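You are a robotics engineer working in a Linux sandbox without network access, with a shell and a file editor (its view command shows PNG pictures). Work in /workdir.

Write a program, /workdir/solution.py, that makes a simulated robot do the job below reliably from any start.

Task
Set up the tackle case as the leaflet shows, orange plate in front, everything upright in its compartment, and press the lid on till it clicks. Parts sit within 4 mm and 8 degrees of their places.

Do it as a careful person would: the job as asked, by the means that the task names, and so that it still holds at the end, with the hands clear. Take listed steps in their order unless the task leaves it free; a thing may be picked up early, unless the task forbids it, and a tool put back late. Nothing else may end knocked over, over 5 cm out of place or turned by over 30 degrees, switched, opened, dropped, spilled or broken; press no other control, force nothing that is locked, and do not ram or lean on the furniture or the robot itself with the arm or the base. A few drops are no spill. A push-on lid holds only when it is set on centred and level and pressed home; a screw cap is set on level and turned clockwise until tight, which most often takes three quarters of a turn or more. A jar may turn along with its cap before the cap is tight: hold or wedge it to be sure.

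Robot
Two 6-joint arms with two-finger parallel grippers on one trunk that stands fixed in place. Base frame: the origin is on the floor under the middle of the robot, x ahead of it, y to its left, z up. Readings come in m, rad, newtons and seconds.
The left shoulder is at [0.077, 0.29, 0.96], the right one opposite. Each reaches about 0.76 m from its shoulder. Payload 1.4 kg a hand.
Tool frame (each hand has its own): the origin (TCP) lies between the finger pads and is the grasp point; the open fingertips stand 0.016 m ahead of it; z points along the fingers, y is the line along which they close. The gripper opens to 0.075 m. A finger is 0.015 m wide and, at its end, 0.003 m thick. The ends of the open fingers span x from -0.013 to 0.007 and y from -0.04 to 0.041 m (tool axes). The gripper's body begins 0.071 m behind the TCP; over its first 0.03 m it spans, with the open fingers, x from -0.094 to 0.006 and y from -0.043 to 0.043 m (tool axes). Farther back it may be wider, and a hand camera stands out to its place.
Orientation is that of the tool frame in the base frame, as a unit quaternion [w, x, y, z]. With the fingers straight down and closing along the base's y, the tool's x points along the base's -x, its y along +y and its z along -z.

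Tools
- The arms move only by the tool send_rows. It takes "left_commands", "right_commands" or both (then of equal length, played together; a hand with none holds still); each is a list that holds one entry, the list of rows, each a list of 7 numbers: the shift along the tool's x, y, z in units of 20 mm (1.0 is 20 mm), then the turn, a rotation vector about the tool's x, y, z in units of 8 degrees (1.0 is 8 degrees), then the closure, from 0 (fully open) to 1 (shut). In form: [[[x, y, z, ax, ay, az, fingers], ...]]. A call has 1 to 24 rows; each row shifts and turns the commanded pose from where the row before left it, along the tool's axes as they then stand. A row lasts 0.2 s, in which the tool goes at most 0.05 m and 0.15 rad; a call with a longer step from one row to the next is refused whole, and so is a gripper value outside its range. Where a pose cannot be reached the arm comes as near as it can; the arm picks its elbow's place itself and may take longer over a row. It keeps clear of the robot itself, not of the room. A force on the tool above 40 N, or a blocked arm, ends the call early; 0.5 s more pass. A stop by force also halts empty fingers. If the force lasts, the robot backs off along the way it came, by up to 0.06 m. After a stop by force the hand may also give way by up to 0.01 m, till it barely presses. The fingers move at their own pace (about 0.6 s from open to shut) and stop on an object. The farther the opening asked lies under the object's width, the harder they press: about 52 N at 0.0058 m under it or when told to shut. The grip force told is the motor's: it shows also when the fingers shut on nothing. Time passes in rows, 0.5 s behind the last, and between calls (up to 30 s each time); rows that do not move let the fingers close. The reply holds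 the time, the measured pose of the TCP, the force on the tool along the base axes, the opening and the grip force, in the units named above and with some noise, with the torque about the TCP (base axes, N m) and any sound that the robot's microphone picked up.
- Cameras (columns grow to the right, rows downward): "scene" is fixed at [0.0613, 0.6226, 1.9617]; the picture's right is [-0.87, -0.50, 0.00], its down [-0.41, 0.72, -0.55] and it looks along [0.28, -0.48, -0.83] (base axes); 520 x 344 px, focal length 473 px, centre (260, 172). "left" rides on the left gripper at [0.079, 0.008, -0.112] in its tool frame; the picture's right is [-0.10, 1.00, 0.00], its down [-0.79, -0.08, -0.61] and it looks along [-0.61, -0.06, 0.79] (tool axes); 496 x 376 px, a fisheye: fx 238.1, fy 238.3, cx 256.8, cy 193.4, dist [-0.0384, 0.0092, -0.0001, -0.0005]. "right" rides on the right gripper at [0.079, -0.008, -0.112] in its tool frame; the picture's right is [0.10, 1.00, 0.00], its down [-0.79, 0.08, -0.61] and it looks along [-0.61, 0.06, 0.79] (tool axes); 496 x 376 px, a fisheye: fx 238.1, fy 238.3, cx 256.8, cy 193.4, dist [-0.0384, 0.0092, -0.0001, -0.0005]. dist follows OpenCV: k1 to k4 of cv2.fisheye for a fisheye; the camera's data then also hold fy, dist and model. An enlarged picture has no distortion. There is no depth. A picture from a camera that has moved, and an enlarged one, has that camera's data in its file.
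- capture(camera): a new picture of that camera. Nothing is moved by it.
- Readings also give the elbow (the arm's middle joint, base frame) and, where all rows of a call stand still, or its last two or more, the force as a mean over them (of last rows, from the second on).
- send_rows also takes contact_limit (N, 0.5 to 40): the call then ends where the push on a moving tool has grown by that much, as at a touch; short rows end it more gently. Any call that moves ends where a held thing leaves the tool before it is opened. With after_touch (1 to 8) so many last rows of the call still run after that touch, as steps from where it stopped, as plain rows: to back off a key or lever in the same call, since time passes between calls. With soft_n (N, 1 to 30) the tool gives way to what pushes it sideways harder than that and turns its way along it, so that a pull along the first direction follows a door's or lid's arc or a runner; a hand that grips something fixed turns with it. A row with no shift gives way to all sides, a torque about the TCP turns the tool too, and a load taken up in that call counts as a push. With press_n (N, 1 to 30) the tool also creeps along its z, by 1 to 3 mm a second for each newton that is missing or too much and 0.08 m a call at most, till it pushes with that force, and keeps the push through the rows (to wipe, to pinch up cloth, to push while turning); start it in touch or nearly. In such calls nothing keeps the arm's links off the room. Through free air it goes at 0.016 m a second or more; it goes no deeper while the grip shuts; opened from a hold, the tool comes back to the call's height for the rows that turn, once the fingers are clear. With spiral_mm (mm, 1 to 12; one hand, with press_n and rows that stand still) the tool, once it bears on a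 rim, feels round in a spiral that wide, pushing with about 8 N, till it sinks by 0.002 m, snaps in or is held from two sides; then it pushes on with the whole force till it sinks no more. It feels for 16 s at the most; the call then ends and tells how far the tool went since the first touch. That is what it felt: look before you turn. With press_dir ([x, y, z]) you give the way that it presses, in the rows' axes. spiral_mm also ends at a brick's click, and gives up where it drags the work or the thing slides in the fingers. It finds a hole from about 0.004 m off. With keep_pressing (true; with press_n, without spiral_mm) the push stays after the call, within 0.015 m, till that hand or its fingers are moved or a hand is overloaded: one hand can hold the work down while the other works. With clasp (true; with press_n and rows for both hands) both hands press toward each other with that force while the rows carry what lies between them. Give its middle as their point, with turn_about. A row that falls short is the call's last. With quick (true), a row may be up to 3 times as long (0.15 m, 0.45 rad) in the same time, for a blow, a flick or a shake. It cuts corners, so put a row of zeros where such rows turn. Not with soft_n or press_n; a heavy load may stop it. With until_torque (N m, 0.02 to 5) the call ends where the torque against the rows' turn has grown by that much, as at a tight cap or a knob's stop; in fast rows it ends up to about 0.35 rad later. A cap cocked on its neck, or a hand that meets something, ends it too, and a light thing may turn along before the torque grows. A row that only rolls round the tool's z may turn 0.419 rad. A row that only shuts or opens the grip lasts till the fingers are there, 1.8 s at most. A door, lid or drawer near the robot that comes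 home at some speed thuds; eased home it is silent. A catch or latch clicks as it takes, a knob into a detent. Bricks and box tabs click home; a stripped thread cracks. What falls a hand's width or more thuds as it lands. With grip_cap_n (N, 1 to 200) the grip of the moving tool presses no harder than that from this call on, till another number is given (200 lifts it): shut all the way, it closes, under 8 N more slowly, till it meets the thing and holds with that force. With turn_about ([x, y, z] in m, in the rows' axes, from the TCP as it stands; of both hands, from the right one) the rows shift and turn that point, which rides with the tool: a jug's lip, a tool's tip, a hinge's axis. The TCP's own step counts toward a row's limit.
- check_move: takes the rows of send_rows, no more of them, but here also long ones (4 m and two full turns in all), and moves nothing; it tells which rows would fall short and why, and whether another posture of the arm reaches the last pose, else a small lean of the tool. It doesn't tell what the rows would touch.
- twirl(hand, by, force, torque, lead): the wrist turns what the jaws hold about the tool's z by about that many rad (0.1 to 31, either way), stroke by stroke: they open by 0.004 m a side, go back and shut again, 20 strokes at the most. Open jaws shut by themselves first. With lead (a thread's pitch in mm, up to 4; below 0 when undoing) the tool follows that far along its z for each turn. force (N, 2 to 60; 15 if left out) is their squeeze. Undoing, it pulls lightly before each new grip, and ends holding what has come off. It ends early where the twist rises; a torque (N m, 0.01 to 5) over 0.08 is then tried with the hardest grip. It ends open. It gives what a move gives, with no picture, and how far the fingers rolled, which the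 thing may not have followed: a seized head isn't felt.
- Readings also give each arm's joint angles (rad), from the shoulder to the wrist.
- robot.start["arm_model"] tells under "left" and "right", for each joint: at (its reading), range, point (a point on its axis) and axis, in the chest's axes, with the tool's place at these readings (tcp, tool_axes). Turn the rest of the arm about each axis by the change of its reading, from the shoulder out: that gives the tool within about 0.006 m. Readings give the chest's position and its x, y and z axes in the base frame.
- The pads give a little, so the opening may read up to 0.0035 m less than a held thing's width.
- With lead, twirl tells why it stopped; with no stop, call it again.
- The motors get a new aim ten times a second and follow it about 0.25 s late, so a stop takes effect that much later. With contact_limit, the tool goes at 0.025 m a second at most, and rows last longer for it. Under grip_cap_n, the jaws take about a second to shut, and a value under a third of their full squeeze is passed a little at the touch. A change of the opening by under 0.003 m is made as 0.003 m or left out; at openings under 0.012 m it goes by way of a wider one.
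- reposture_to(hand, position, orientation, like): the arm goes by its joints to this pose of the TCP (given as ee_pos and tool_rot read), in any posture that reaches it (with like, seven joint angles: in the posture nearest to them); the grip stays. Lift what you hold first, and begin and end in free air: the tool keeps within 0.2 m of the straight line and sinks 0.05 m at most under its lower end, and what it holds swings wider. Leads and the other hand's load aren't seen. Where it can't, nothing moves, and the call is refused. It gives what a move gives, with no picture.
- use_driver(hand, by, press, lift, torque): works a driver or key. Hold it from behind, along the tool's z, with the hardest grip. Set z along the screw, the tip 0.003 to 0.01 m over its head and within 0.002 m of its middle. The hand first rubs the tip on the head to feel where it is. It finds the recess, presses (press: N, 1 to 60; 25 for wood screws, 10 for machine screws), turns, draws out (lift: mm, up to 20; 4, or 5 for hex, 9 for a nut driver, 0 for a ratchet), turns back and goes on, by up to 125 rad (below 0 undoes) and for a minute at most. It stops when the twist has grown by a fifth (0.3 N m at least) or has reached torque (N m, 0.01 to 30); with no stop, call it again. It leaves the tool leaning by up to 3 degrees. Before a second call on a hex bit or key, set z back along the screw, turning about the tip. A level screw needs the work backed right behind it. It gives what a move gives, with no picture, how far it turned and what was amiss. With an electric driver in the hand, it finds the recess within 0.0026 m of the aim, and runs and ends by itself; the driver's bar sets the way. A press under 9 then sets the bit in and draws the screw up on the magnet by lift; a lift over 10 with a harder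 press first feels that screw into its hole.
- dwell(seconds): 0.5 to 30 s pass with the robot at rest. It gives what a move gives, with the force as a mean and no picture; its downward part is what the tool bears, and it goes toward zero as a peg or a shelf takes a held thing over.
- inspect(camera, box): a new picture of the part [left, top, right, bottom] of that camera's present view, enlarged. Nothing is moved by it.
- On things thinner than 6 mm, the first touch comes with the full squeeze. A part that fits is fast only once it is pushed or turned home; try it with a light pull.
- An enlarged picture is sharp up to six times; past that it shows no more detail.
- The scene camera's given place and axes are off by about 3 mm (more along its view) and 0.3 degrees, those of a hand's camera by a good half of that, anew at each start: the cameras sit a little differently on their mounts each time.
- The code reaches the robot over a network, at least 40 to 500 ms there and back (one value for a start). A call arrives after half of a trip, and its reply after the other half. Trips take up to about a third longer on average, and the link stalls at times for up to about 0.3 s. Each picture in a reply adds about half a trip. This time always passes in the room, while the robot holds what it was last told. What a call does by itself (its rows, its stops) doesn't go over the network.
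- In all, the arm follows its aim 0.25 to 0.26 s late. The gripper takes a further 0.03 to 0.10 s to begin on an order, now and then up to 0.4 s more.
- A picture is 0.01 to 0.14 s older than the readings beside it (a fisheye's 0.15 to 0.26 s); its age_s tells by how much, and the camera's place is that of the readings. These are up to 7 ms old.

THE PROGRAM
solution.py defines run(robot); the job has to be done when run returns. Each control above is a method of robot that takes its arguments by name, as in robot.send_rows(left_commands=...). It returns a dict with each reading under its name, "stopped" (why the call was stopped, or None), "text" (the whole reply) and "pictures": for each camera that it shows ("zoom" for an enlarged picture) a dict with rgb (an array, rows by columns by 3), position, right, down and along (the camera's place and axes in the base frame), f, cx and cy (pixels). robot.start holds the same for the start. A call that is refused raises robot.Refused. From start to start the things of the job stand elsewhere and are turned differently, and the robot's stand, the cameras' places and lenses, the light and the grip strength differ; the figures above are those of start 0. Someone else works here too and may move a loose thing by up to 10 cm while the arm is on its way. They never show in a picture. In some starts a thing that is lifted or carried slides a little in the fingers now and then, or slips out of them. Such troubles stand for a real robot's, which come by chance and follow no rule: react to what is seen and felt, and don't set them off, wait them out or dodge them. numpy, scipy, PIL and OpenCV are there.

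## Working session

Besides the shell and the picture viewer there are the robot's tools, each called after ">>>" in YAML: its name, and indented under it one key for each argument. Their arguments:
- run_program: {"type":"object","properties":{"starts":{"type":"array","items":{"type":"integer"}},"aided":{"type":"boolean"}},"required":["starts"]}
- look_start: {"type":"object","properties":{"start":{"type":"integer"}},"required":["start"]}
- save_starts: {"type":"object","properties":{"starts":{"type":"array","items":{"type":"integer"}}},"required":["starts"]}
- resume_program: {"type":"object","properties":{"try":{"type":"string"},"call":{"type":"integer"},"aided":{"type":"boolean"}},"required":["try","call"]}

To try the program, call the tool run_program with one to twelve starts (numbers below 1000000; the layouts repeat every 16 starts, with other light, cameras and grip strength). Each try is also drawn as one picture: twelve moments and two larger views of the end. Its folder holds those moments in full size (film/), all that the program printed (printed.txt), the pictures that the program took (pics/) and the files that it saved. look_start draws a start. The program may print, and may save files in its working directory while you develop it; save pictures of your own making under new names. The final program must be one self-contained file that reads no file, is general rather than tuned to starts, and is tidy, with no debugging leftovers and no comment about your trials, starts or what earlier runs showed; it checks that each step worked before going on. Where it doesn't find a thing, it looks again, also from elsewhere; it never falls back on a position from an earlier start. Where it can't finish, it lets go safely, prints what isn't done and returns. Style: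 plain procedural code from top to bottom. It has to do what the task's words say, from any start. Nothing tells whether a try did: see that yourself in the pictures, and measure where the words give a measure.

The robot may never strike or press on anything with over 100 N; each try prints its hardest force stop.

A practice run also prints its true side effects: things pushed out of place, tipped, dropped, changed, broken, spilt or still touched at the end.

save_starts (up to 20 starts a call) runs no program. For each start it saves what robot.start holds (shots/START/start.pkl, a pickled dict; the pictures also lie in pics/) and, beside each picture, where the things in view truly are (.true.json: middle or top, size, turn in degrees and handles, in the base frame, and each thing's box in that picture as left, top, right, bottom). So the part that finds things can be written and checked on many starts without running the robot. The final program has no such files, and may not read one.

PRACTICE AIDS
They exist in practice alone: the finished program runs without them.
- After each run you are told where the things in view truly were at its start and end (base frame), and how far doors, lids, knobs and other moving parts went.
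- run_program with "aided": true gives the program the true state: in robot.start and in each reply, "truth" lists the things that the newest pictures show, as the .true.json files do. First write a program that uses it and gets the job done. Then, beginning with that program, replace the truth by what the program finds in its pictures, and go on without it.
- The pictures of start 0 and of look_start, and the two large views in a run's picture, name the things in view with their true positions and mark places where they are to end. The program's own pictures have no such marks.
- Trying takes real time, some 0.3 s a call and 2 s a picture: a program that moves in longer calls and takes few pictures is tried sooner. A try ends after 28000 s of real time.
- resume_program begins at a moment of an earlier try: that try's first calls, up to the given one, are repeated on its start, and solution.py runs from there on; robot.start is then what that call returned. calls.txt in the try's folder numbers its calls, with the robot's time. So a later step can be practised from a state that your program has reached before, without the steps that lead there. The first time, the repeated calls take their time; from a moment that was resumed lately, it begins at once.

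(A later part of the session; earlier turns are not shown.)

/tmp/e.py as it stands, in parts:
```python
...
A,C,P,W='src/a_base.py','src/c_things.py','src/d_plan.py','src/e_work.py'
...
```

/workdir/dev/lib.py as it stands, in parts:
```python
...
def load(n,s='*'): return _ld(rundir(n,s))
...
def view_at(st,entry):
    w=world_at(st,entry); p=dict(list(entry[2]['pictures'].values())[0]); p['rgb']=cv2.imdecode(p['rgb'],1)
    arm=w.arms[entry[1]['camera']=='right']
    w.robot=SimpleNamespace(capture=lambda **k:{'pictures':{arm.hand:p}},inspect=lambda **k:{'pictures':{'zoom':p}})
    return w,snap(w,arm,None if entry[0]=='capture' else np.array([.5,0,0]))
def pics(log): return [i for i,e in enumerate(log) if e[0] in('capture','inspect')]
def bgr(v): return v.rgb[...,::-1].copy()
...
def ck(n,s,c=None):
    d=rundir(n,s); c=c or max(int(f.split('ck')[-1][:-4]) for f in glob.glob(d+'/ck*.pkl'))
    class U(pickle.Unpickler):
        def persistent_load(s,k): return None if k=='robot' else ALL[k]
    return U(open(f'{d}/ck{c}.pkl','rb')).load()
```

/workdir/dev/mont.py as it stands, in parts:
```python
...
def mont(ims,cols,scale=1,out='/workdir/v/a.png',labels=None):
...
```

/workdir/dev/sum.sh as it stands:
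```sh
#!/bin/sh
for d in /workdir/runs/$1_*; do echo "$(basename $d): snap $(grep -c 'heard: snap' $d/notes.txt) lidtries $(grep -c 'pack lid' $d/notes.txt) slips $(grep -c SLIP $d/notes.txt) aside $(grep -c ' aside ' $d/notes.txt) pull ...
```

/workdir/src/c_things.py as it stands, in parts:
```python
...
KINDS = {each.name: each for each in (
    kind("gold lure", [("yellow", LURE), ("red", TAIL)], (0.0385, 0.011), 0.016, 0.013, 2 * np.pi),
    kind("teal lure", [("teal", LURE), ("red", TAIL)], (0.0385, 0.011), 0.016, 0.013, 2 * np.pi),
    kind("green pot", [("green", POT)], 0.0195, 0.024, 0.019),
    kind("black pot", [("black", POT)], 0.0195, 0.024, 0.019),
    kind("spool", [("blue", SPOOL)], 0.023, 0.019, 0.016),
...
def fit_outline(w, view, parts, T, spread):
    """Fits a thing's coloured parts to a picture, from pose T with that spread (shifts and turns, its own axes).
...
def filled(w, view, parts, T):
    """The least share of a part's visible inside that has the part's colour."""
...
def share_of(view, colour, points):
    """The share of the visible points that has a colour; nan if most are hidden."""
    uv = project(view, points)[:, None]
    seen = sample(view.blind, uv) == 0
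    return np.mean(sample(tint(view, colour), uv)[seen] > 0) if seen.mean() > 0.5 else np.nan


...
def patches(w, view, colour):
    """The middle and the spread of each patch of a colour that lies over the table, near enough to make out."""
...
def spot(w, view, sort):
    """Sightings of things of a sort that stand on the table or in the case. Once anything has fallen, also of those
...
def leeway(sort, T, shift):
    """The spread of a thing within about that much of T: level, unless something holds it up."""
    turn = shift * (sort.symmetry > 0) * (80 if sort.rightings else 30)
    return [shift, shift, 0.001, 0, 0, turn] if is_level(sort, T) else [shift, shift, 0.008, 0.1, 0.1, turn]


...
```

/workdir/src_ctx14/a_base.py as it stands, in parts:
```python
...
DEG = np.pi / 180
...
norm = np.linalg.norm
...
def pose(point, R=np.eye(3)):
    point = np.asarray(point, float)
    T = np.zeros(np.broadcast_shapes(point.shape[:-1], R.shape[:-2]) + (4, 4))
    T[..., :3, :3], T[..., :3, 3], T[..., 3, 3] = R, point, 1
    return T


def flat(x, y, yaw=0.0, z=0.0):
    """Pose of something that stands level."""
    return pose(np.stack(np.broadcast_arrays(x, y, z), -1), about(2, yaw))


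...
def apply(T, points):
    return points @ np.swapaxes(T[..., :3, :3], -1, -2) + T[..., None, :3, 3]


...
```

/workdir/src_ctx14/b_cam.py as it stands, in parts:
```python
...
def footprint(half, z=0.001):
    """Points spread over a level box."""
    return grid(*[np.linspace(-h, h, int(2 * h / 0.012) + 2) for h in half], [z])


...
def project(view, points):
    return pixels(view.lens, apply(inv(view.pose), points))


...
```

>>> run_program:
  starts: [254,258,259,260,261,262,263,264,265,266,267,268]

```text
start 254: the program ran to its end; ended at 1862 s after 1068 calls; force stops 0; side effects: none; picture: runs/088_start254/film.png
truly, at the start (base frame, m): tackle case middle [0.533, -0.067, 0.761], turned -89.0 degrees; divider middle [0.38, -0.279, 0.766], turned -99.0 degrees; divider middle [0.375, -0.314, 0.766], turned -99.0 degrees; divider middle [0.369, -0.35, 0.766], turned -99.0 degrees; divider middle [0.364, -0.385, 0.766], turned -99.0 degrees; divider middle [0.358, -0.421, 0.766], turned -99.0 degrees; divider middle [0.353, -0.457, 0.766], turned -99.0 degrees; gold jigging lure middle [0.414, 0.162, 0.748], turned -153.0 degrees; teal jigging lure middle [0.51, 0.124, 0.748], turned -134.0 degrees; green bait pot middle [0.353, 0.091, 0.752], turned 10.0 degrees; blue line spool middle [0.613, 0.254, 0.749], turned 69.0 degrees; blue line spool middle [0.375, -0.165, 0.749], turned 82.0 degrees; black bait pot middle [0.711, 0.137, 0.752], turned 111.0 degrees; red bobber middle [0.36, -0.069, 0.757], turned 112.0 degrees; yellow bobber middle [0.47, 0.281, 0.757], turned -154.0 degrees; pink depth weight middle [0.507, 0.392, 0.755], turned -164.0 degrees
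truly, at the end (base frame, m): tackle case middle [0.434, 0.05, 0.761], turned -91.0 degrees; divider middle [0.496, 0.049, 0.762], turned -90.0 degrees; divider middle [0.374, 0.05, 0.762], turned -91.0 degrees; divider middle [0.434, -0.019, 0.762], turned -91.0 degrees; divider middle [0.373, -0.018, 0.762], turned -91.0 degrees; divider middle [0.375, 0.119, 0.762], turned -91.0 degrees; divider middle [0.436, 0.118, 0.762], turned -91.0 degrees; gold jigging lure middle [0.496, 0.117, 0.752], turned -91.0 degrees; teal jigging lure middle [0.496, -0.022, 0.752], turned -89.0 degrees; green bait pot middle [0.435, 0.153, 0.756], turned 24.0 degrees; blue line spool middle [0.434, 0.019, 0.753], turned 69.0 degrees; blue line spool middle [0.434, 0.08, 0.753], turned 38.0 degrees; black bait pot middle [0.433, -0.052, 0.756], turned 80.0 degrees; red bobber middle [0.376, 0.154, 0.761], turned 172.0 degrees; yellow bobber middle [0.376, 0.084, 0.761], turned -155.0 degrees; pink depth weight middle [0.372, 0.017, 0.759], turned 165.0 degrees

start 258: the program ran to its end; ended at 1825 s after 945 calls; force stops 0; side effects: none; picture: runs/088_start258/film.png
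truly, at the start (base frame, m): tackle case middle [0.616, 0.066, 0.761], turned 79.0 degrees; divider middle [0.381, -0.216, 0.766], turned -91.0 degrees; divider middle [0.381, -0.252, 0.766], turned -91.0 degrees; divider middle [0.381, -0.288, 0.766], turned -91.0 degrees; divider middle [0.381, -0.324, 0.766], turned -91.0 degrees; divider middle [0.38, -0.36, 0.766], turned -91.0 degrees; divider middle [0.38, -0.396, 0.766], turned -91.0 degrees; gold jigging lure middle [0.385, 0.222, 0.748], turned 55.0 degrees; teal jigging lure middle [0.596, 0.436, 0.748], turned 96.0 degrees; green bait pot middle [0.508, 0.334, 0.752], turned 43.0 degrees; blue line spool middle [0.595, 0.349, 0.749], turned -36.0 degrees; blue line spool middle [0.443, -0.081, 0.749], turned -113.0 degrees; black bait pot middle [0.42, 0.314, 0.752], turned 3.0 degrees; red bobber middle [0.397, 0.059, 0.757], turned -71.0 degrees; yellow bobber middle [0.454, 0.215, 0.757], turned 148.0 degrees; pink depth weight middle [0.773, 0.246, 0.755], turned -65.0 degrees
truly, at the end (base frame, m): tackle case middle [0.43, 0.066, 0.761], turned -89.0 degrees; divider middle [0.43, 0.134, 0.762], turned -89.0 degrees; divider middle [0.372, -0.004, 0.762], turned -88.0 degrees; divider middle [0.371, 0.064, 0.762], turned -89.0 degrees; divider middle [0.369, 0.133, 0.762], turned -88.0 degrees; divider middle [0.434, -0.002, 0.762], turned -89.0 degrees; divider middle [0.493, 0.068, 0.762], turned -89.0 degrees; gold jigging lure middle [0.49, 0.135, 0.752], turned -89.0 degrees; teal jigging lure middle [0.494, -0.003, 0.752], turned -88.0 degrees; green bait pot middle [0.43, 0.169, 0.756], turned 14.0 degrees; blue line spool middle [0.432, 0.097, 0.753], turned -19.0 degrees; blue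 line spool middle [0.432, 0.034, 0.753], turned -140.0 degrees; black bait pot middle [0.434, -0.038, 0.756], turned 5.0 degrees; red bobber middle [0.367, 0.167, 0.761], turned -25.0 degrees; yellow bobber middle [0.371, 0.097, 0.761], turned 119.0 degrees; pink depth weight middle [0.371, 0.031, 0.759], turned -168.0 degrees

start 259: the program ran to its end; ended at 1463 s after 852 calls; force stops 0; side effects: none; picture: runs/088_start259/film.png
truly, at the start (base frame, m): tackle case middle [0.569, -0.124, 0.761], turned -87.0 degrees; divider middle [0.337, -0.305, 0.766], turned -76.0 degrees; divider middle [0.346, -0.34, 0.766], turned -76.0 degrees; divider middle [0.355, -0.375, 0.766], turned -76.0 degrees; divider middle [0.364, -0.41, 0.766], turned -76.0 degrees; divider middle [0.372, -0.445, 0.766], turned -76.0 degrees; divider middle [0.381, -0.48, 0.766], turned -76.0 degrees; gold jigging lure middle [0.404, -0.073, 0.748], turned 125.0 degrees; teal jigging lure middle [0.347, 0.108, 0.748], turned 177.0 degrees; green bait pot middle [0.424, 0.009, 0.752], turned -102.0 degrees; blue line spool middle [0.551, 0.256, 0.749], turned 94.0 degrees; blue line spool middle [0.412, -0.172, 0.749], turned -170.0 degrees; black bait pot middle [0.311, 0.184, 0.752], turned -89.0 degrees; red bobber middle [0.617, 0.09, 0.757], turned -150.0 degrees; yellow bobber middle [0.515, 0.127, 0.757], turned -99.0 degrees; pink depth weight middle [0.709, 0.181, 0.755], turned 81.0 degrees
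truly, at the end (base frame, m): tackle case middle [0.435, -0.09, 0.761], turned -89.0 degrees; divider middle [0.377, -0.159, 0.762], turned -89.0 degrees; divider middle [0.376, -0.091, 0.762], turned -89.0 degrees; divider middle [0.375, -0.023, 0.762], turned -89.0 degrees; divider middle [0.438, -0.158, 0.762], turned -89.0 degrees; divider middle [0.435, -0.021, 0.762], turned -89.0 degrees; divider middle [0.497, -0.089, 0.762], turned -89.0 degrees; gold jigging lure middle [0.496, -0.02, 0.752], turned -89.0 degrees; teal jigging lure middle [0.499, -0.158, 0.752], turned -89.0 degrees; green bait pot middle [0.436, 0.013, 0.756], turned -71.0 degrees; blue line spool middle [0.438, -0.122, 0.753], turned 80.0 degrees; blue line spool middle [0.437, -0.058, 0.753], turned 176.0 degrees; black bait pot middle [0.437, -0.194, 0.756], turned -148.0 degrees; red bobber middle [0.375, 0.011, 0.761], turned -134.0 degrees; yellow bobber middle [0.376, -0.056, 0.761], turned -83.0 degrees; pink depth weight middle [0.376, -0.125, 0.759], turned 142.0 degrees

start 260: the program ran to its end; ended at 1351 s after 896 calls; force stops 0; side effects: none; picture: runs/088_start260/film.png
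truly, at the start (base frame, m): tackle case middle [0.607, 0.048, 0.761], turned -89.0 degrees; divider middle [0.463, -0.227, 0.766], turned -88.0 degrees; divider middle [0.464, -0.263, 0.766], turned -88.0 degrees; divider middle [0.465, -0.299, 0.766], turned -88.0 degrees; divider middle [0.467, -0.335, 0.766], turned -88.0 degrees; divider middle [0.468, -0.37, 0.766], turned -88.0 degrees; divider middle [0.469, -0.406, 0.766], turned -88.0 degrees; gold jigging lure middle [0.692, 0.259, 0.748], turned 73.0 degrees; teal jigging lure middle [0.47, 0.366, 0.748], turned -129.0 degrees; green bait pot middle [0.435, 0.211, 0.752], turned 50.0 degrees; blue line spool middle [0.707, 0.486, 0.749], turned 67.0 degrees; blue line spool middle [0.435, -0.095, 0.749], turned 62.0 degrees; black bait pot middle [0.782, 0.318, 0.752], turned 156.0 degrees; red bobber middle [0.54, 0.265, 0.757], turned -66.0 degrees; yellow bobber middle [0.756, 0.389, 0.757], turned 6.0 degrees; pink depth weight middle [0.553, 0.338, 0.755], turned -39.0 degrees
truly, at the end (base frame, m): tackle case middle [0.46, 0.054, 0.761], turned -82.0 degrees; divider middle [0.411, -0.022, 0.762], turned -82.0 degrees; divider middle [0.401, 0.045, 0.762], turned -82.0 degrees; divider middle [0.471, -0.013, 0.762], turned -82.0 degrees; divider middle [0.452, 0.122, 0.762], turned -82.0 degrees; divider middle [0.391, 0.113, 0.762], turned -82.0 degrees; divider middle [0.521, 0.063, 0.762], turned -81.0 degrees; gold jigging lure middle [0.513, 0.132, 0.752], turned -83.0 degrees; teal jigging lure middle [0.53, -0.005, 0.752], turned -82.0 degrees; green bait pot middle [0.446, 0.156, 0.756], turned 70.0 degrees; blue line spool middle [0.467, 0.022, 0.753], turned 60.0 degrees;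 blue line spool middle [0.456, 0.085, 0.753], turned 55.0 degrees; black bait pot middle [0.477, -0.049, 0.756], turned 150.0 degrees; red bobber middle [0.387, 0.147, 0.761], turned -58.0 degrees; yellow bobber middle [0.396, 0.079, 0.761], turned -31.0 degrees; pink depth weight middle [0.405, 0.013, 0.759], turned -31.0 degrees

start 261: the program ran to its end; ended at 1313 s after 832 calls; force stops 0; side effects: none; picture: runs/088_start261/film.png
truly, at the start (base frame, m): tackle case middle [0.55, -0.027, 0.761], turned -93.0 degrees; divider middle [0.37, -0.3, 0.766], turned -90.0 degrees; divider middle [0.37, -0.336, 0.766], turned -90.0 degrees; divider middle [0.37, -0.372, 0.766], turned -90.0 degrees; divider middle [0.37, -0.408, 0.766], turned -90.0 degrees; divider middle [0.37, -0.444, 0.766], turned -90.0 degrees; divider middle [0.37, -0.48, 0.766], turned -90.0 degrees; gold jigging lure middle [0.732, 0.192, 0.748], turned 174.0 degrees; teal jigging lure middle [0.373, 0.132, 0.748], turned -150.0 degrees; green bait pot middle [0.4, 0.018, 0.752], turned -116.0 degrees; blue line spool middle [0.43, 0.358, 0.749], turned -168.0 degrees; blue line spool middle [0.362, -0.198, 0.749], turned -180.0 degrees; black bait pot middle [0.519, 0.335, 0.752], turned -29.0 degrees; red bobber middle [0.308, -0.36, 0.757], turned 5.0 degrees; yellow bobber middle [0.551, 0.241, 0.757], turned -88.0 degrees; pink depth weight middle [0.607, 0.185, 0.755], turned 61.0 degrees
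truly, at the end (base frame, m): tackle case middle [0.433, -0.014, 0.761], turned -91.0 degrees; divider middle [0.496, -0.015, 0.762], turned -91.0 degrees; divider middle [0.373, -0.082, 0.762], turned -91.0 degrees; divider middle [0.435, 0.054, 0.762], turned -91.0 degrees; divider middle [0.374, 0.055, 0.762], turned -91.0 degrees; divider middle [0.434, -0.083, 0.762], turned -91.0 degrees; divider middle [0.374, -0.014, 0.762], turned -91.0 degrees; gold jigging lure middle [0.494, 0.053, 0.752], turned -92.0 degrees; teal jigging lure middle [0.495, -0.084, 0.752], turned -91.0 degrees; green bait pot middle [0.436, 0.089, 0.756], turned -85.0 degrees; blue line spool middle [0.436, 0.017, 0.753], turned 177.0 degrees; blue line spool middle [0.434, -0.046, 0.753], turned 104.0 degrees; black bait pot middle [0.432, -0.118, 0.756], turned -31.0 degrees; red bobber middle [0.375, 0.09, 0.761], turned 94.0 degrees; yellow bobber middle [0.373, 0.022, 0.761], turned -89.0 degrees; pink depth weight middle [0.373, -0.048, 0.759], turned 76.0 degrees

start 262: the program ran to its end; ended at 1561 s after 895 calls; force stops 0; side effects: none; picture: runs/088_start262/film.png
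truly, at the start (base frame, m): tackle case middle [0.544, -0.104, 0.761], turned -90.0 degrees; divider middle [0.345, -0.329, 0.766], turned -84.0 degrees; divider middle [0.348, -0.365, 0.766], turned -84.0 degrees; divider middle [0.352, -0.401, 0.766], turned -84.0 degrees; divider middle [0.356, -0.437, 0.766], turned -84.0 degrees; divider middle [0.359, -0.472, 0.766], turned -84.0 degrees; divider middle [0.363, -0.508, 0.766], turned -84.0 degrees; gold jigging lure middle [0.581, 0.333, 0.748], turned 44.0 degrees; teal jigging lure middle [0.399, -0.065, 0.748], turned 83.0 degrees; green bait pot middle [0.59, 0.155, 0.752], turned -113.0 degrees; blue line spool middle [0.414, 0.18, 0.749], turned 137.0 degrees; blue line spool middle [0.31, -0.238, 0.749], turned 169.0 degrees; black bait pot middle [0.406, -0.179, 0.752], turned -73.0 degrees; red bobber middle [0.366, 0.11, 0.757], turned -96.0 degrees; yellow bobber middle [0.393, 0.042, 0.757], turned -89.0 degrees; pink depth weight middle [0.734, 0.142, 0.755], turned -55.0 degrees
truly, at the end (base frame, m): tackle case middle [0.438, -0.07, 0.761], turned -91.0 degrees; divider middle [0.377, -0.138, 0.762], turned -91.0 degrees; divider middle [0.378, -0.069, 0.762], turned -91.0 degrees; divider middle [0.438, -0.139, 0.762], turned -91.0 degrees; divider middle [0.44, -0.002, 0.762], turned -91.0 degrees; divider middle [0.379, -0.001, 0.762], turned -91.0 degrees; divider middle [0.5, -0.071, 0.762], turned -91.0 degrees; gold jigging lure middle [0.5, -0.002, 0.752], turned -90.0 degrees; teal jigging lure middle [0.501, -0.14, 0.752], turned -92.0 degrees; green bait pot middle [0.438, 0.033, 0.756], turned -99.0 degrees; blue line spool middle [0.44, -0.039, 0.753], turned 151.0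 degrees; blue line spool middle [0.439, -0.101, 0.753], turned 74.0 degrees; black bait pot middle [0.437, -0.174, 0.756], turned -89.0 degrees; red bobber middle [0.38, 0.033, 0.761], turned -157.0 degrees; yellow bobber middle [0.378, -0.035, 0.761], turned -60.0 degrees; pink depth weight middle [0.376, -0.104, 0.759], turned -90.0 degrees

start 263: the program ran to its end; ended at 1566 s after 1053 calls; force stops 0; side effects: none; picture: runs/088_start263/film.png
truly, at the start (base frame, m): tackle case middle [0.662, 0.055, 0.761], turned -91.0 degrees; divider middle [0.492, -0.081, 0.766], turned -93.0 degrees; divider middle [0.49, -0.117, 0.766], turned -93.0 degrees; divider middle [0.488, -0.153, 0.766], turned -93.0 degrees; divider middle [0.486, -0.189, 0.766], turned -93.0 degrees; divider middle [0.484, -0.225, 0.766], turned -93.0 degrees; divider middle [0.482, -0.26, 0.766], turned -93.0 degrees; gold jigging lure middle [0.649, 0.415, 0.748], turned -112.0 degrees; teal jigging lure middle [0.491, 0.403, 0.748], turned -75.0 degrees; green bait pot middle [0.468, 0.246, 0.752], turned -30.0 degrees; blue line spool middle [0.644, 0.301, 0.749], turned -180.0 degrees; blue line spool middle [0.474, 0.18, 0.749], turned 92.0 degrees; black bait pot middle [0.426, 0.101, 0.752], turned -119.0 degrees; red bobber middle [0.531, 0.048, 0.757], turned -87.0 degrees; yellow bobber middle [0.473, 0.021, 0.757], turned 137.0 degrees; pink depth weight middle [0.757, 0.36, 0.755], turned -11.0 degrees
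truly, at the end (base frame, m): tackle case middle [0.482, 0.103, 0.761], turned -87.0 degrees; divider middle [0.545, 0.106, 0.762], turned -87.0 degrees; divider middle [0.481, 0.171, 0.762], turned -87.0 degrees; divider middle [0.419, 0.169, 0.762], turned -87.0 degrees; divider middle [0.486, 0.034, 0.762], turned -87.0 degrees; divider middle [0.425, 0.032, 0.762], turned -87.0 degrees; divider middle [0.422, 0.1, 0.762], turned -87.0 degrees; gold jigging lure middle [0.542, 0.173, 0.752], turned -87.0 degrees; teal jigging lure middle [0.547, 0.036, 0.752], turned -87.0 degrees; green bait pot middle [0.479, 0.205, 0.756], turned -28.0 degrees; blue line spool middle [0.484, 0.073, 0.753], turned -177.0 degrees; blue line spool middle [0.482, 0.135, 0.753], turned 108.0 degrees; black bait pot middle [0.489, -0.001, 0.756], turned -87.0 degrees; red bobber middle [0.418, 0.203, 0.761], turned -84.0 degrees; yellow bobber middle [0.422, 0.135, 0.761], turned 124.0 degrees; pink depth weight middle [0.424, 0.066, 0.759], turned 51.0 degrees

start 264: the program ran to its end; ended at 1375 s after 850 calls; force stops 0; side effects: none; picture: runs/088_start264/film.png
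truly, at the start (base frame, m): tackle case middle [0.574, 0.047, 0.761], turned -86.0 degrees; divider middle [0.423, -0.224, 0.766], turned -90.0 degrees; divider middle [0.423, -0.26, 0.766], turned -90.0 degrees; divider middle [0.423, -0.296, 0.766], turned -90.0 degrees; divider middle [0.422, -0.332, 0.766], turned -90.0 degrees; divider middle [0.422, -0.368, 0.766], turned -90.0 degrees; divider middle [0.422, -0.404, 0.766], turned -90.0 degrees; gold jigging lure middle [0.726, 0.476, 0.748], turned 139.0 degrees; teal jigging lure middle [0.387, 0.246, 0.748], turned 72.0 degrees; green bait pot middle [0.42, 0.076, 0.752], turned 112.0 degrees; blue line spool middle [0.699, 0.288, 0.749], turned 148.0 degrees; blue line spool middle [0.423, -0.069, 0.749], turned 157.0 degrees; black bait pot middle [0.503, 0.402, 0.752], turned -4.0 degrees; red bobber middle [0.445, -0.162, 0.757], turned -60.0 degrees; yellow bobber middle [0.427, 0.367, 0.757], turned -153.0 degrees; pink depth weight middle [0.716, 0.153, 0.755], turned 18.0 degrees
truly, at the end (base frame, m): tackle case middle [0.424, 0.042, 0.761], turned -88.0 degrees; divider middle [0.428, -0.026, 0.762], turned -88.0 degrees; divider middle [0.487, 0.045, 0.762], turned -88.0 degrees; divider middle [0.423, 0.11, 0.762], turned -88.0 degrees; divider middle [0.365, 0.04, 0.762], turned -88.0 degrees; divider middle [0.362, 0.108, 0.762], turned -88.0 degrees; divider middle [0.368, -0.029, 0.762], turned -88.0 degrees; gold jigging lure middle [0.484, 0.113, 0.752], turned -88.0 degrees; teal jigging lure middle [0.49, -0.026, 0.752], turned -88.0 degrees; green bait pot middle [0.422, 0.145, 0.756], turned 159.0 degrees; blue line spool middle [0.428, 0.01, 0.753], turned 135.0 degrees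; blue line spool middle [0.426, 0.074, 0.753], turned 129.0 degrees; black bait pot middle [0.429, -0.062, 0.756], turned -2.0 degrees; red bobber middle [0.36, 0.142, 0.761], turned -73.0 degrees; yellow bobber middle [0.364, 0.074, 0.761], turned -151.0 degrees; pink depth weight middle [0.366, 0.005, 0.759], turned 20.0 degrees

start 265: the program ran to its end; ended at 1133 s after 674 calls; force stops 0; side effects: none; picture: runs/088_start265/film.png
truly, at the start (base frame, m): tackle case middle [0.563, -0.063, 0.761], turned 98.0 degrees; divider middle [0.428, -0.272, 0.766], turned -94.0 degrees; divider middle [0.425, -0.308, 0.766], turned -94.0 degrees; divider middle [0.422, -0.344, 0.766], turned -94.0 degrees; divider middle [0.42, -0.38, 0.766], turned -94.0 degrees; divider middle [0.417, -0.416, 0.766], turned -94.0 degrees; divider middle [0.414, -0.452, 0.766], turned -94.0 degrees; gold jigging lure middle [0.729, 0.24, 0.748], turned -27.0 degrees; teal jigging lure middle [0.612, 0.133, 0.748], turned 178.0 degrees; green bait pot middle [0.581, 0.321, 0.752], turned 98.0 degrees; blue line spool middle [0.444, 0.367, 0.749], turned 95.0 degrees; blue line spool middle [0.387, -0.121, 0.749], turned 88.0 degrees; black bait pot middle [0.595, 0.201, 0.752], turned 66.0 degrees; red bobber middle [0.384, -0.008, 0.757], turned 1.0 degrees; yellow bobber middle [0.503, 0.212, 0.757], turned 87.0 degrees; pink depth weight middle [0.453, 0.144, 0.755], turned 19.0 degrees
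truly, at the end (base frame, m): tackle case middle [0.437, 0.019, 0.761], turned -92.0 degrees; divider middle [0.5, 0.017, 0.762], turned -92.0 degrees; divider middle [0.375, -0.047, 0.762], turned -92.0 degrees; divider middle [0.441, 0.087, 0.762], turned -92.0 degrees; divider middle [0.38, 0.09, 0.762], turned -92.0 degrees; divider middle [0.378, 0.021, 0.762], turned -92.0 degrees; divider middle [0.436, -0.049, 0.762], turned -92.0 degrees; gold jigging lure middle [0.504, 0.084, 0.752], turned -93.0 degrees; teal jigging lure middle [0.491, 0.213, 0.748], turned -84.0 degrees; green bait pot middle [0.581, 0.321, 0.752], turned 98.0 degrees; blue line spool middle [0.444, 0.367, 0.749], turned 95.0 degrees; blue line spool middle [0.398, -0.573, 0.749], turned 28.0 degrees; black bait pot middle [0.595, 0.201, 0.752], turned 66.0 degrees; red bobber middle [0.4, 0.477, 0.757], turned 76.0 degrees; yellow bobber middle [0.567, 0.153, 0.757], turned 39.0 degrees; pink depth weight middle [0.397, 0.297, 0.755], turned 49.0 degrees
Stopped: no teal lure was found. Not in place: teal lure, green pot, spool, spool, black pot, red bobber, yellow bobber, pink weight, purple weight, lid

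start 266: the program ran to its end; ended at 1471 s after 848 calls; force stops 0; side effects: none; picture: runs/088_start266/film.png
truly, at the start (base frame, m): tackle case middle [0.573, -0.01, 0.761], turned -83.0 degrees; divider middle [0.38, -0.18, 0.766], turned -86.0 degrees; divider middle [0.382, -0.216, 0.766], turned -86.0 degrees; divider middle [0.385, -0.252, 0.766], turned -86.0 degrees; divider middle [0.387, -0.288, 0.766], turned -86.0 degrees; divider middle [0.39, -0.323, 0.766], turned -86.0 degrees; divider middle [0.392, -0.359, 0.766], turned -86.0 degrees; gold jigging lure middle [0.454, 0.419, 0.748], turned -89.0 degrees; teal jigging lure middle [0.646, 0.287, 0.748], turned -85.0 degrees; green bait pot middle [0.391, 0.176, 0.752], turned 57.0 degrees; blue line spool middle [0.513, 0.348, 0.749], turned -23.0 degrees; blue line spool middle [0.412, -0.014, 0.749], turned 86.0 degrees; black bait pot middle [0.39, 0.078, 0.752], turned -172.0 degrees; red bobber middle [0.511, 0.189, 0.757], turned 62.0 degrees; yellow bobber middle [0.459, 0.245, 0.757], turned -88.0 degrees; pink depth weight middle [0.595, 0.26, 0.755], turned 11.0 degrees
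truly, at the end (base frame, m): tackle case middle [0.436, 0.061, 0.761], turned -91.0 degrees; divider middle [0.499, 0.06, 0.762], turned -91.0 degrees; divider middle [0.437, -0.008, 0.762], turned -91.0 degrees; divider middle [0.375, -0.007, 0.762], turned -91.0 degrees; divider middle [0.377, 0.061, 0.762], turned -91.0 degrees; divider middle [0.378, 0.13, 0.762], turned -91.0 degrees; divider middle [0.439, 0.129, 0.762], turned -91.0 degrees; gold jigging lure middle [0.499, 0.129, 0.752], turned -92.0 degrees; teal jigging lure middle [0.498, -0.01, 0.752], turned -92.0 degrees; green bait pot middle [0.44, 0.163, 0.756], turned 70.0 degrees; blue line spool middle [0.438, 0.093, 0.753], turned -39.0 degrees; blue line spool middle [0.436, 0.029, 0.753], turned 54.0 degrees; black bait pot middle [0.435, -0.042, 0.756], turned -144.0 degrees; red bobber middle [0.379, 0.164, 0.761], turned 61.0 degrees; yellow bobber middle [0.377, 0.095, 0.761], turned -89.0 degrees; pink depth weight middle [0.375, 0.028, 0.759], turned 10.0 degrees

start 267: the program ran to its end; ended at 1619 s after 888 calls; force stops 0; side effects: none; picture: runs/088_start267/film.png
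truly, at the start (base frame, m): tackle case middle [0.545, -0.062, 0.761], turned -88.0 degrees; divider middle [0.341, -0.348, 0.766], turned -77.0 degrees; divider middle [0.349, -0.383, 0.766], turned -77.0 degrees; divider middle [0.358, -0.418, 0.766], turned -77.0 degrees; divider middle [0.366, -0.453, 0.766], turned -77.0 degrees; divider middle [0.375, -0.488, 0.766], turned -77.0 degrees; divider middle [0.383, -0.523, 0.766], turned -77.0 degrees; gold jigging lure middle [0.336, -0.022, 0.748], turned -79.0 degrees; teal jigging lure middle [0.354, 0.104, 0.748], turned -1.0 degrees; green bait pot middle [0.486, -0.274, 0.752], turned 0.0 degrees; blue line spool middle [0.384, 0.232, 0.749], turned -10.0 degrees; blue line spool middle [0.316, -0.175, 0.749], turned 78.0 degrees; black bait pot middle [0.615, 0.146, 0.752], turned 119.0 degrees; red bobber middle [0.413, -0.25, 0.757], turned -20.0 degrees; yellow bobber middle [0.414, 0.353, 0.757], turned -155.0 degrees; pink depth weight middle [0.394, -0.139, 0.755], turned -16.0 degrees
truly, at the end (base frame, m): tackle case middle [0.419, 0.006, 0.761], turned -83.0 degrees; divider middle [0.43, -0.062, 0.762], turned -82.0 degrees; divider middle [0.36, -0.002, 0.762], turned -83.0 degrees; divider middle [0.412, 0.073, 0.762], turned -83.0 degrees; divider middle [0.369, -0.07, 0.762], turned -83.0 degrees; divider middle [0.481, 0.014, 0.762], turned -83.0 degrees; divider middle [0.352, 0.066, 0.762], turned -82.0 degrees; gold jigging lure middle [0.474, 0.08, 0.752], turned -83.0 degrees; teal jigging lure middle [0.492, -0.054, 0.752], turned -82.0 degrees; green bait pot middle [0.407, 0.109, 0.756], turned 7.0 degrees; blue line spool middle [0.425, -0.026, 0.753], turned 12.0 degrees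; blue line spool middle [0.417, 0.037, 0.753], turned 71.0 degrees; black bait pot middle [0.433, -0.098, 0.756], turned 141.0 degrees; red bobber middle [0.348, 0.101, 0.761], turned -12.0 degrees; yellow bobber middle [0.356, 0.032, 0.761], turned -152.0 degrees; pink depth weight middle [0.365, -0.037, 0.759], turned -23.0 degrees

start 268: the program ran to its end; ended at 1318 s after 823 calls; force stops 0; side effects: none; picture: runs/088_start268/film.png
truly, at the start (base frame, m): tackle case middle [0.538, -0.07, 0.761], turned -88.0 degrees; divider middle [0.349, -0.264, 0.766], turned -94.0 degrees; divider middle [0.346, -0.3, 0.766], turned -94.0 degrees; divider middle [0.344, -0.336, 0.766], turned -94.0 degrees; divider middle [0.342, -0.372, 0.766], turned -94.0 degrees; divider middle [0.339, -0.408, 0.766], turned -94.0 degrees; divider middle [0.337, -0.444, 0.766], turned -94.0 degrees; gold jigging lure middle [0.399, -0.125, 0.748], turned 70.0 degrees; teal jigging lure middle [0.34, -0.016, 0.748], turned -179.0 degrees; green bait pot middle [0.693, -0.106, 0.752], turned 177.0 degrees; blue line spool middle [0.432, 0.363, 0.749], turned 81.0 degrees; blue line spool middle [0.318, -0.08, 0.749], turned -119.0 degrees; black bait pot middle [0.595, 0.151, 0.752], turned 22.0 degrees; red bobber middle [0.392, 0.296, 0.757], turned 88.0 degrees; yellow bobber middle [0.438, 0.29, 0.757], turned 96.0 degrees; pink depth weight middle [0.437, 0.193, 0.755], turned -38.0 degrees
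truly, at the end (base frame, m): tackle case middle [0.423, -0.035, 0.761], turned -98.0 degrees; divider middle [0.414, -0.103, 0.762], turned -98.0 degrees; divider middle [0.364, -0.027, 0.762], turned -98.0 degrees; divider middle [0.354, -0.095, 0.762], turned -98.0 degrees; divider middle [0.374, 0.041, 0.762], turned -98.0 degrees; divider middle [0.435, 0.033, 0.762], turned -98.0 degrees; divider middle [0.485, -0.043, 0.762], turned -98.0 degrees; gold jigging lure middle [0.494, 0.024, 0.752], turned -99.0 degrees; teal jigging lure middle [0.475, -0.112, 0.752], turned -99.0 degrees; green bait pot middle [0.439, 0.067, 0.756], turned 169.0 degrees; blue line spool middle [0.429, -0.003, 0.753], turned 58.0 degrees; blue line spool middle [0.42, -0.067, 0.753], turned -83.0 degrees; black bait pot middle [0.408, -0.138, 0.756], turned 29.0 degrees; red bobber middle [0.378, 0.077, 0.761], turned 80.0 degrees; yellow bobber middle [0.368, 0.008, 0.761], turned 89.0 degrees; pink depth weight middle [0.358, -0.06, 0.759], turned -30.0 degrees
```

```bash
cd /workdir/dev; ./sum.sh 088; grep -v -E "slot|laid|watched|depth" ../runs/088_start265/notes.txt | cut -c1-170 | grep -n -B1 -A8 -E "teal" | tail -60; tail -15 ../runs/088_start265/notes.txt | cut -c1-150
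```

```text
088_start254: snap 1 lidtries 1 slips 2 aside 9 pull 0 packs 21 stops 2 moved 0 heard:       1 heard: snap 
088_start258: snap 1 lidtries 1 slips 1 aside 8 pull 0 packs 21 stops 1 moved 0 heard:       1 heard: snap 
088_start259: snap 1 lidtries 1 slips 0 aside 6 pull 0 packs 21 stops 0 moved 0 heard:       1 heard: snap 
088_start260: snap 1 lidtries 1 slips 0 aside 8 pull 0 packs 27 stops 0 moved 0 heard:       1 heard: snap 
088_start261: snap 1 lidtries 1 slips 0 aside 4 pull 0 packs 21 stops 0 moved 0 heard:       1 heard: snap 
088_start262: snap 1 lidtries 2 slips 0 aside 5 pull 0 packs 22 stops 0 moved 0 heard:       1 heard: snap 
088_start263: snap 1 lidtries 5 slips 0 aside 11 pull 1 packs 25 stops 0 moved 0 heard:       1 heard: snap 
088_start264: snap 1 lidtries 1 slips 0 aside 6 pull 0 packs 22 stops 0 moved 0 heard:       1 heard: snap 
088_start265: snap 0 lidtries 0 slips 1 aside 5 pull 0 packs 12 stops 1 moved 0 heard: 
088_start266: snap 1 lidtries 2 slips 0 aside 6 pull 0 packs 22 stops 0 moved 0 heard:       1 heard: snap 
088_start267: snap 1 lidtries 1 slips 0 aside 5 pull 0 packs 21 stops 0 moved 0 heard:       1 heard: snap 
088_start268: snap 1 lidtries 1 slips 0 aside 6 pull 0 packs 20 stops 0 moved 0 heard:       1 heard: snap 
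20-120 up 0.045 [ -6.3   0.  -17.5]
21:122 aside teal lure [0.605 0.134] ('left', array([0.48 , 0.297]), np.float64(0.4))
22-126 measure 0.9 0.81 0.94
23-129 measure 0.91 0.79 0.89
24-132 sunk [ 0.3 -0.1  0.2  1.1  1.9  4.5]
25-133 width 0.0205
26-138 measure 0.92 0.52 0.74
27-138 grip [ 0.5 -0.1 -0.4  0.2  0.5 10.4]
28-147 up 0.04 [-10.6  -2.1 -18.6]
29-149 aside spool [ 0.379 -0.121] ('right', array([ 0.39 , -0.573]), np.float64(0.0))
--
129-560 CK 560
130:560 pack teal lure ('left', array([0.481, 0.297]), np.float64(12.7), 30)
131-565 measure 0.98 0.86 0.61
132-568 measure 0.99 0.83 0.85
133-571 sunk [ 1.3 -1.9  1.6 12.9 -1.  -7.9]
134-572 width 0.0206
135-573 STOP stopped in row 5 (left hand): the held thing left the tool; the commanded pose is now the measured one
136-574 SLIP [0.485 0.159 0.082]
544 grip [-0.1 -0.   0.7 -1.8  0.8 35.3]
550 laid [ 0.9 -0.5  1.6 -2.4 -8.6 -3.3]
553 up 0.028 [ -3.8  -1.9 -16.2]
557 measure 0.96 0.88 0.97
557 in place gold lure [  1.6   1.9  -0.1   0.    0.  -10.8] None
560 measure 0.97 0.82 0.98
560 in place gold lure [  1.5   2.   -0.2   0.    0.  -12.4] None
560 CK 560
560 pack teal lure ('left', array([0.481, 0.297]), np.float64(12.7), 30)
565 measure 0.98 0.86 0.61
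568 measure 0.99 0.83 0.85
571 sunk [ 1.3 -1.9  1.6 12.9 -1.  -7.9]
572 width 0.0206
573 STOP stopped in row 5 (left hand): the held thing left the tool; the commanded pose is now the measured one
574 SLIP [0.485 0.159 0.082]
```

View /workdir/runs/088_start265/film.png

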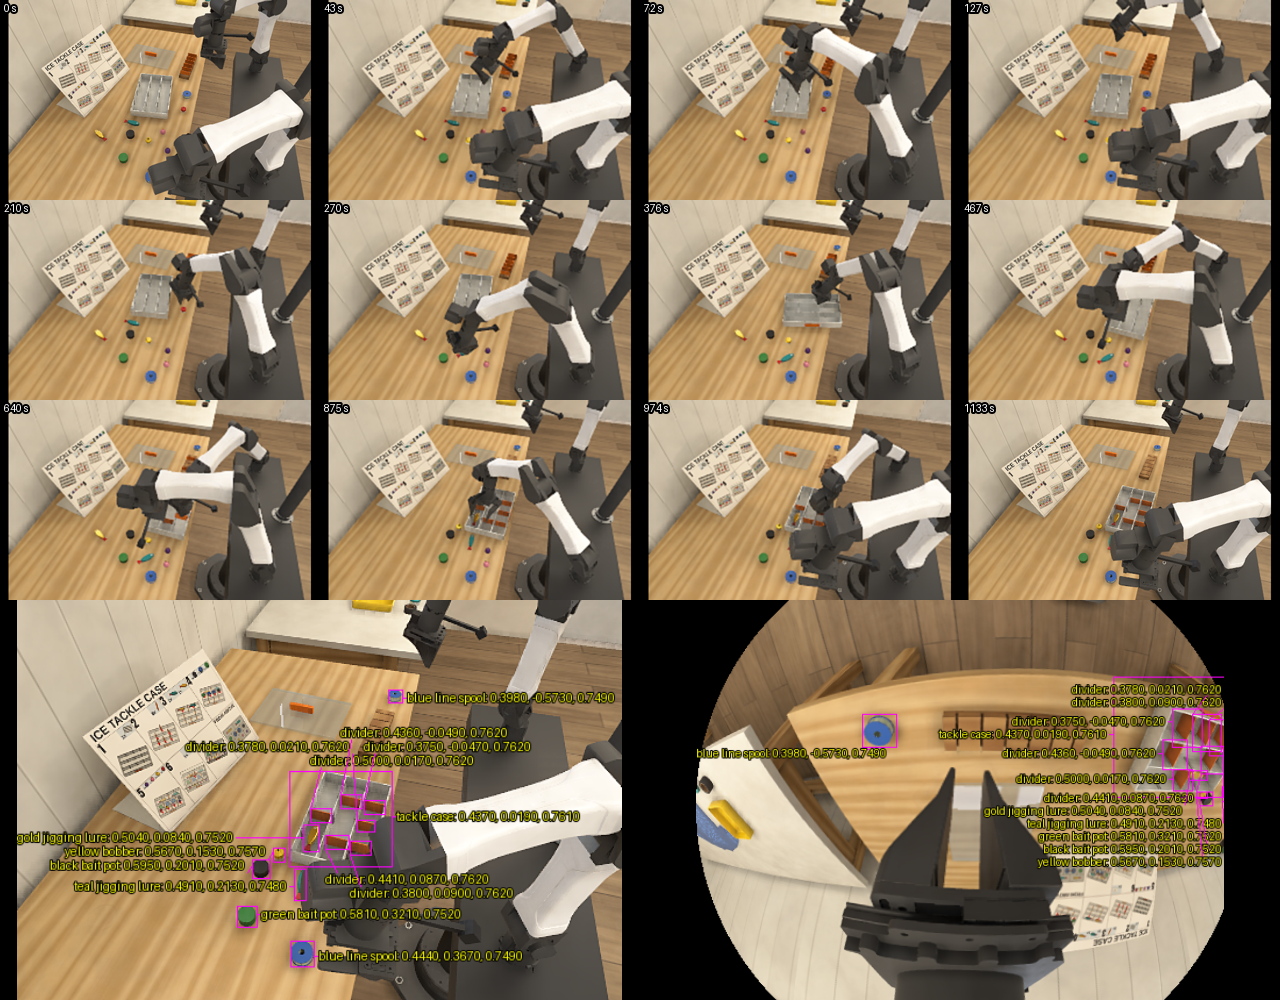

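```bash
cd /workdir/dev; python3 - <<'E'
from lib import *
st,log=load(88,265); ims=[]; W=ck(88,265)
S=KINDS['teal lure']
for i in [i for i in pics(log) if i>574][:22]:
    w,v=view_at(st,log[i]); w.upset=True; w.edge=W.edge; w.rack=W.rack
    P=list(patches(w,v,'teal')); sp=spot(w,v,S)
    T=flat(0.487,0.212,-84*DEG)
    f=fit_outline(w,v,S.parts,T,leeway(S,T,.005))
    print(i,log[i][1].get('camera'),len(P),[(s.sort.name,s.pose[:3,3].round(3),round(s.merit,2)) for s in sp],[ (t.sort.name,t.pose[:2,3].round(2)) for t in w.things if norm(t.pose[:2,3]-[.49,.21])<.07],f[0][:2,3],round(f[1],2),round(f[2],2),round(filled(w,v,S.parts,f[0]),2), 'teal',share_of(v,'teal',apply(f[0],footprint([.02,.005],.012))))
    if len(ims)<6:
        u=project(v,T[None,:3,3])[0].astype(int); im=bgr(v); c=cv2.getRectSubPix(im,(140,140),(float(u[0]),float(u[1]))); ims.append(c)
mont(ims,3,2.5)
E
grep -n "^COLOURS\|^TINTS\|def tint" -A22 ../src/b_cam.py | head -70
```

```text
577 left 1 [('teal lure', array([ 0.482,  0.216, -0.   ]), np.float64(0.98))] [('yellow bobber', array([0.49, 0.21]))] [0.482 0.216] 0.99 0.83 0.98 teal 0.8
579 left 1 [('teal lure', array([ 0.483,  0.214, -0.   ]), np.float64(0.99))] [('yellow bobber', array([0.49, 0.21]))] [0.483 0.214] 0.99 0.87 1.0 teal 0.9
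581 left 1 [('teal lure', array([ 0.481,  0.215, -0.001]), np.float64(0.96))] [('yellow bobber', array([0.49, 0.21]))] [0.481 0.215] 0.97 0.85 0.98 teal 1.0
583 left 1 [('teal lure', array([ 0.481,  0.214, -0.001]), np.float64(0.96))] [('yellow bobber', array([0.49, 0.21]))] [0.481 0.214] 0.99 0.83 0.98 teal 0.8
585 left 1 [('teal lure', array([ 0.484,  0.216, -0.   ]), np.float64(0.97))] [('yellow bobber', array([0.49, 0.21]))] [0.484 0.215] 0.99 0.84 0.98 teal 0.9
587 left 1 [('teal lure', array([ 0.481,  0.215, -0.   ]), np.float64(0.99))] [('yellow bobber', array([0.49, 0.21]))] [0.482 0.215] 1.0 0.83 0.99 teal 0.9
589 left 1 [('teal lure', array([0.482, 0.214, 0.   ]), np.float64(0.9))] [('yellow bobber', array([0.49, 0.21]))] [0.483 0.213] 0.94 0.81 0.94 teal 0.9
592 right 1 [('teal lure at 90, 0', array([ 0.482,  0.2  , -0.   ]), np.float64(0.69))] [('yellow bobber', array([0.49, 0.21]))] [0.481 0.213] 1.0 0.47 0.93 teal 0.8
594 right 1 [] [('yellow bobber', array([0.49, 0.21]))] [0.482 0.211] 0.95 0.41 0.92 teal 0.6
596 right 0 [] [('yellow bobber', array([0.49, 0.21]))] [0.487 0.212] 0.0 0.0 0.5 teal nan
598 right 0 [] [('yellow bobber', array([0.49, 0.21]))] [0.487 0.212] 0.0 0.0 0.5 teal nan
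601 left 1 [('teal lure', array([ 0.481,  0.216, -0.001]), np.float64(0.86))] [('yellow bobber', array([0.49, 0.21]))] [0.481 0.216] 0.9 0.54 0.98 teal 0.8
606 right 0 [] [('yellow bobber', array([0.49, 0.21]))] [0.487 0.212] 0.0 0.0 0.5 teal nan
610 left 1 [] [('yellow bobber', array([0.49, 0.21]))] [0.481 0.214] 1.0 0.38 0.9 teal nan
614 right 0 [] [('yellow bobber', array([0.49, 0.21]))] [0.487 0.212] 0.0 0.0 0.5 teal nan
616 right 1 [] [('yellow bobber', array([0.49, 0.21]))] [0.483 0.213] 0.92 0.52 0.9 teal 0.8
618 right 1 [] [('yellow bobber', array([0.49, 0.21]))] [0.482 0.211] 0.95 0.42 0.93 teal 0.6
620 right 0 [] [('yellow bobber', array([0.49, 0.21]))] [0.487 0.212] 0.0 0.0 0.5 teal nan
622 right 0 [] [('yellow bobber', array([0.49, 0.21]))] [0.487 0.212] 0.0 0.0 0.5 teal nan
624 right 0 [] [('yellow bobber', array([0.49, 0.21]))] [0.487 0.212] 0.0 0.0 0.5 teal nan
626 right 0 [] [('yellow bobber', array([0.49, 0.21]))] [0.487 0.212] 0.0 0.0 0.5 teal nan
628 right 0 [] [('yellow bobber', array([0.49, 0.21]))] [0.487 0.212] 0.0 0.0 0.5 teal nan
124:def tint(view, colour):
125-    """By how much each pixel passes as that colour; below zero it does not."""
126-    if colour not in view.tints:
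127-        red, green, blue = np.moveaxis(view.log, 2, 0)
128-        a, b = red - green, blue - green
129-        margins = {
130-            "red": lambda: [a - 0.68, b + 0.5],
131-            "pink": lambda: [2 * (a - 0.32), 0.78 - a, 2 * (b + 0.13), 2 * (0.3 - b), red - 4.4],
132-            "purple": lambda: [2 * (a - 0.06), b - 0.2],
133-            "blue": lambda: [2 * (-0.08 - a), b - 0.2],
134-            "teal": lambda: [-0.25 - a, b + 0.28, 0.28 - b],
135-            "green": lambda: [-0.17 - a, -0.27 - b],
136-            "yellow": lambda: [np.maximum(-0.62 - b, np.minimum(-0.3 - b, 3 * (0.1 - a))),
137-                               2 * (0.29 - 0.22 * b - a), a + 0.1],
138-            "orange": lambda: [2 * (a - 0.5), 2 * (a - 0.29 + 0.22 * b), -0.5 - b, red - 3.9],
139-            "black": lambda: [np.maximum(4.45 - red, np.minimum(4.85 - red, 2 * (b + 0.12)) - view.case),
140-                              2 * (0.33 - a), 2 * (a + 0.2), 2 * (0.24 - b)],
141-            "grey": lambda: [2 * (0.37 - np.abs(a - b)), 2 * (0.22 - np.abs(a)), red - 4.0],
142-            "wood": lambda: [a - 0.12, 0.34 - a, -0.22 - b, b + 0.6, red - 4.5],
143-        }
144-        view.tints[colour] = np.min(margins[colour](), 0)
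145-    return view.tints[colour]
146-
```

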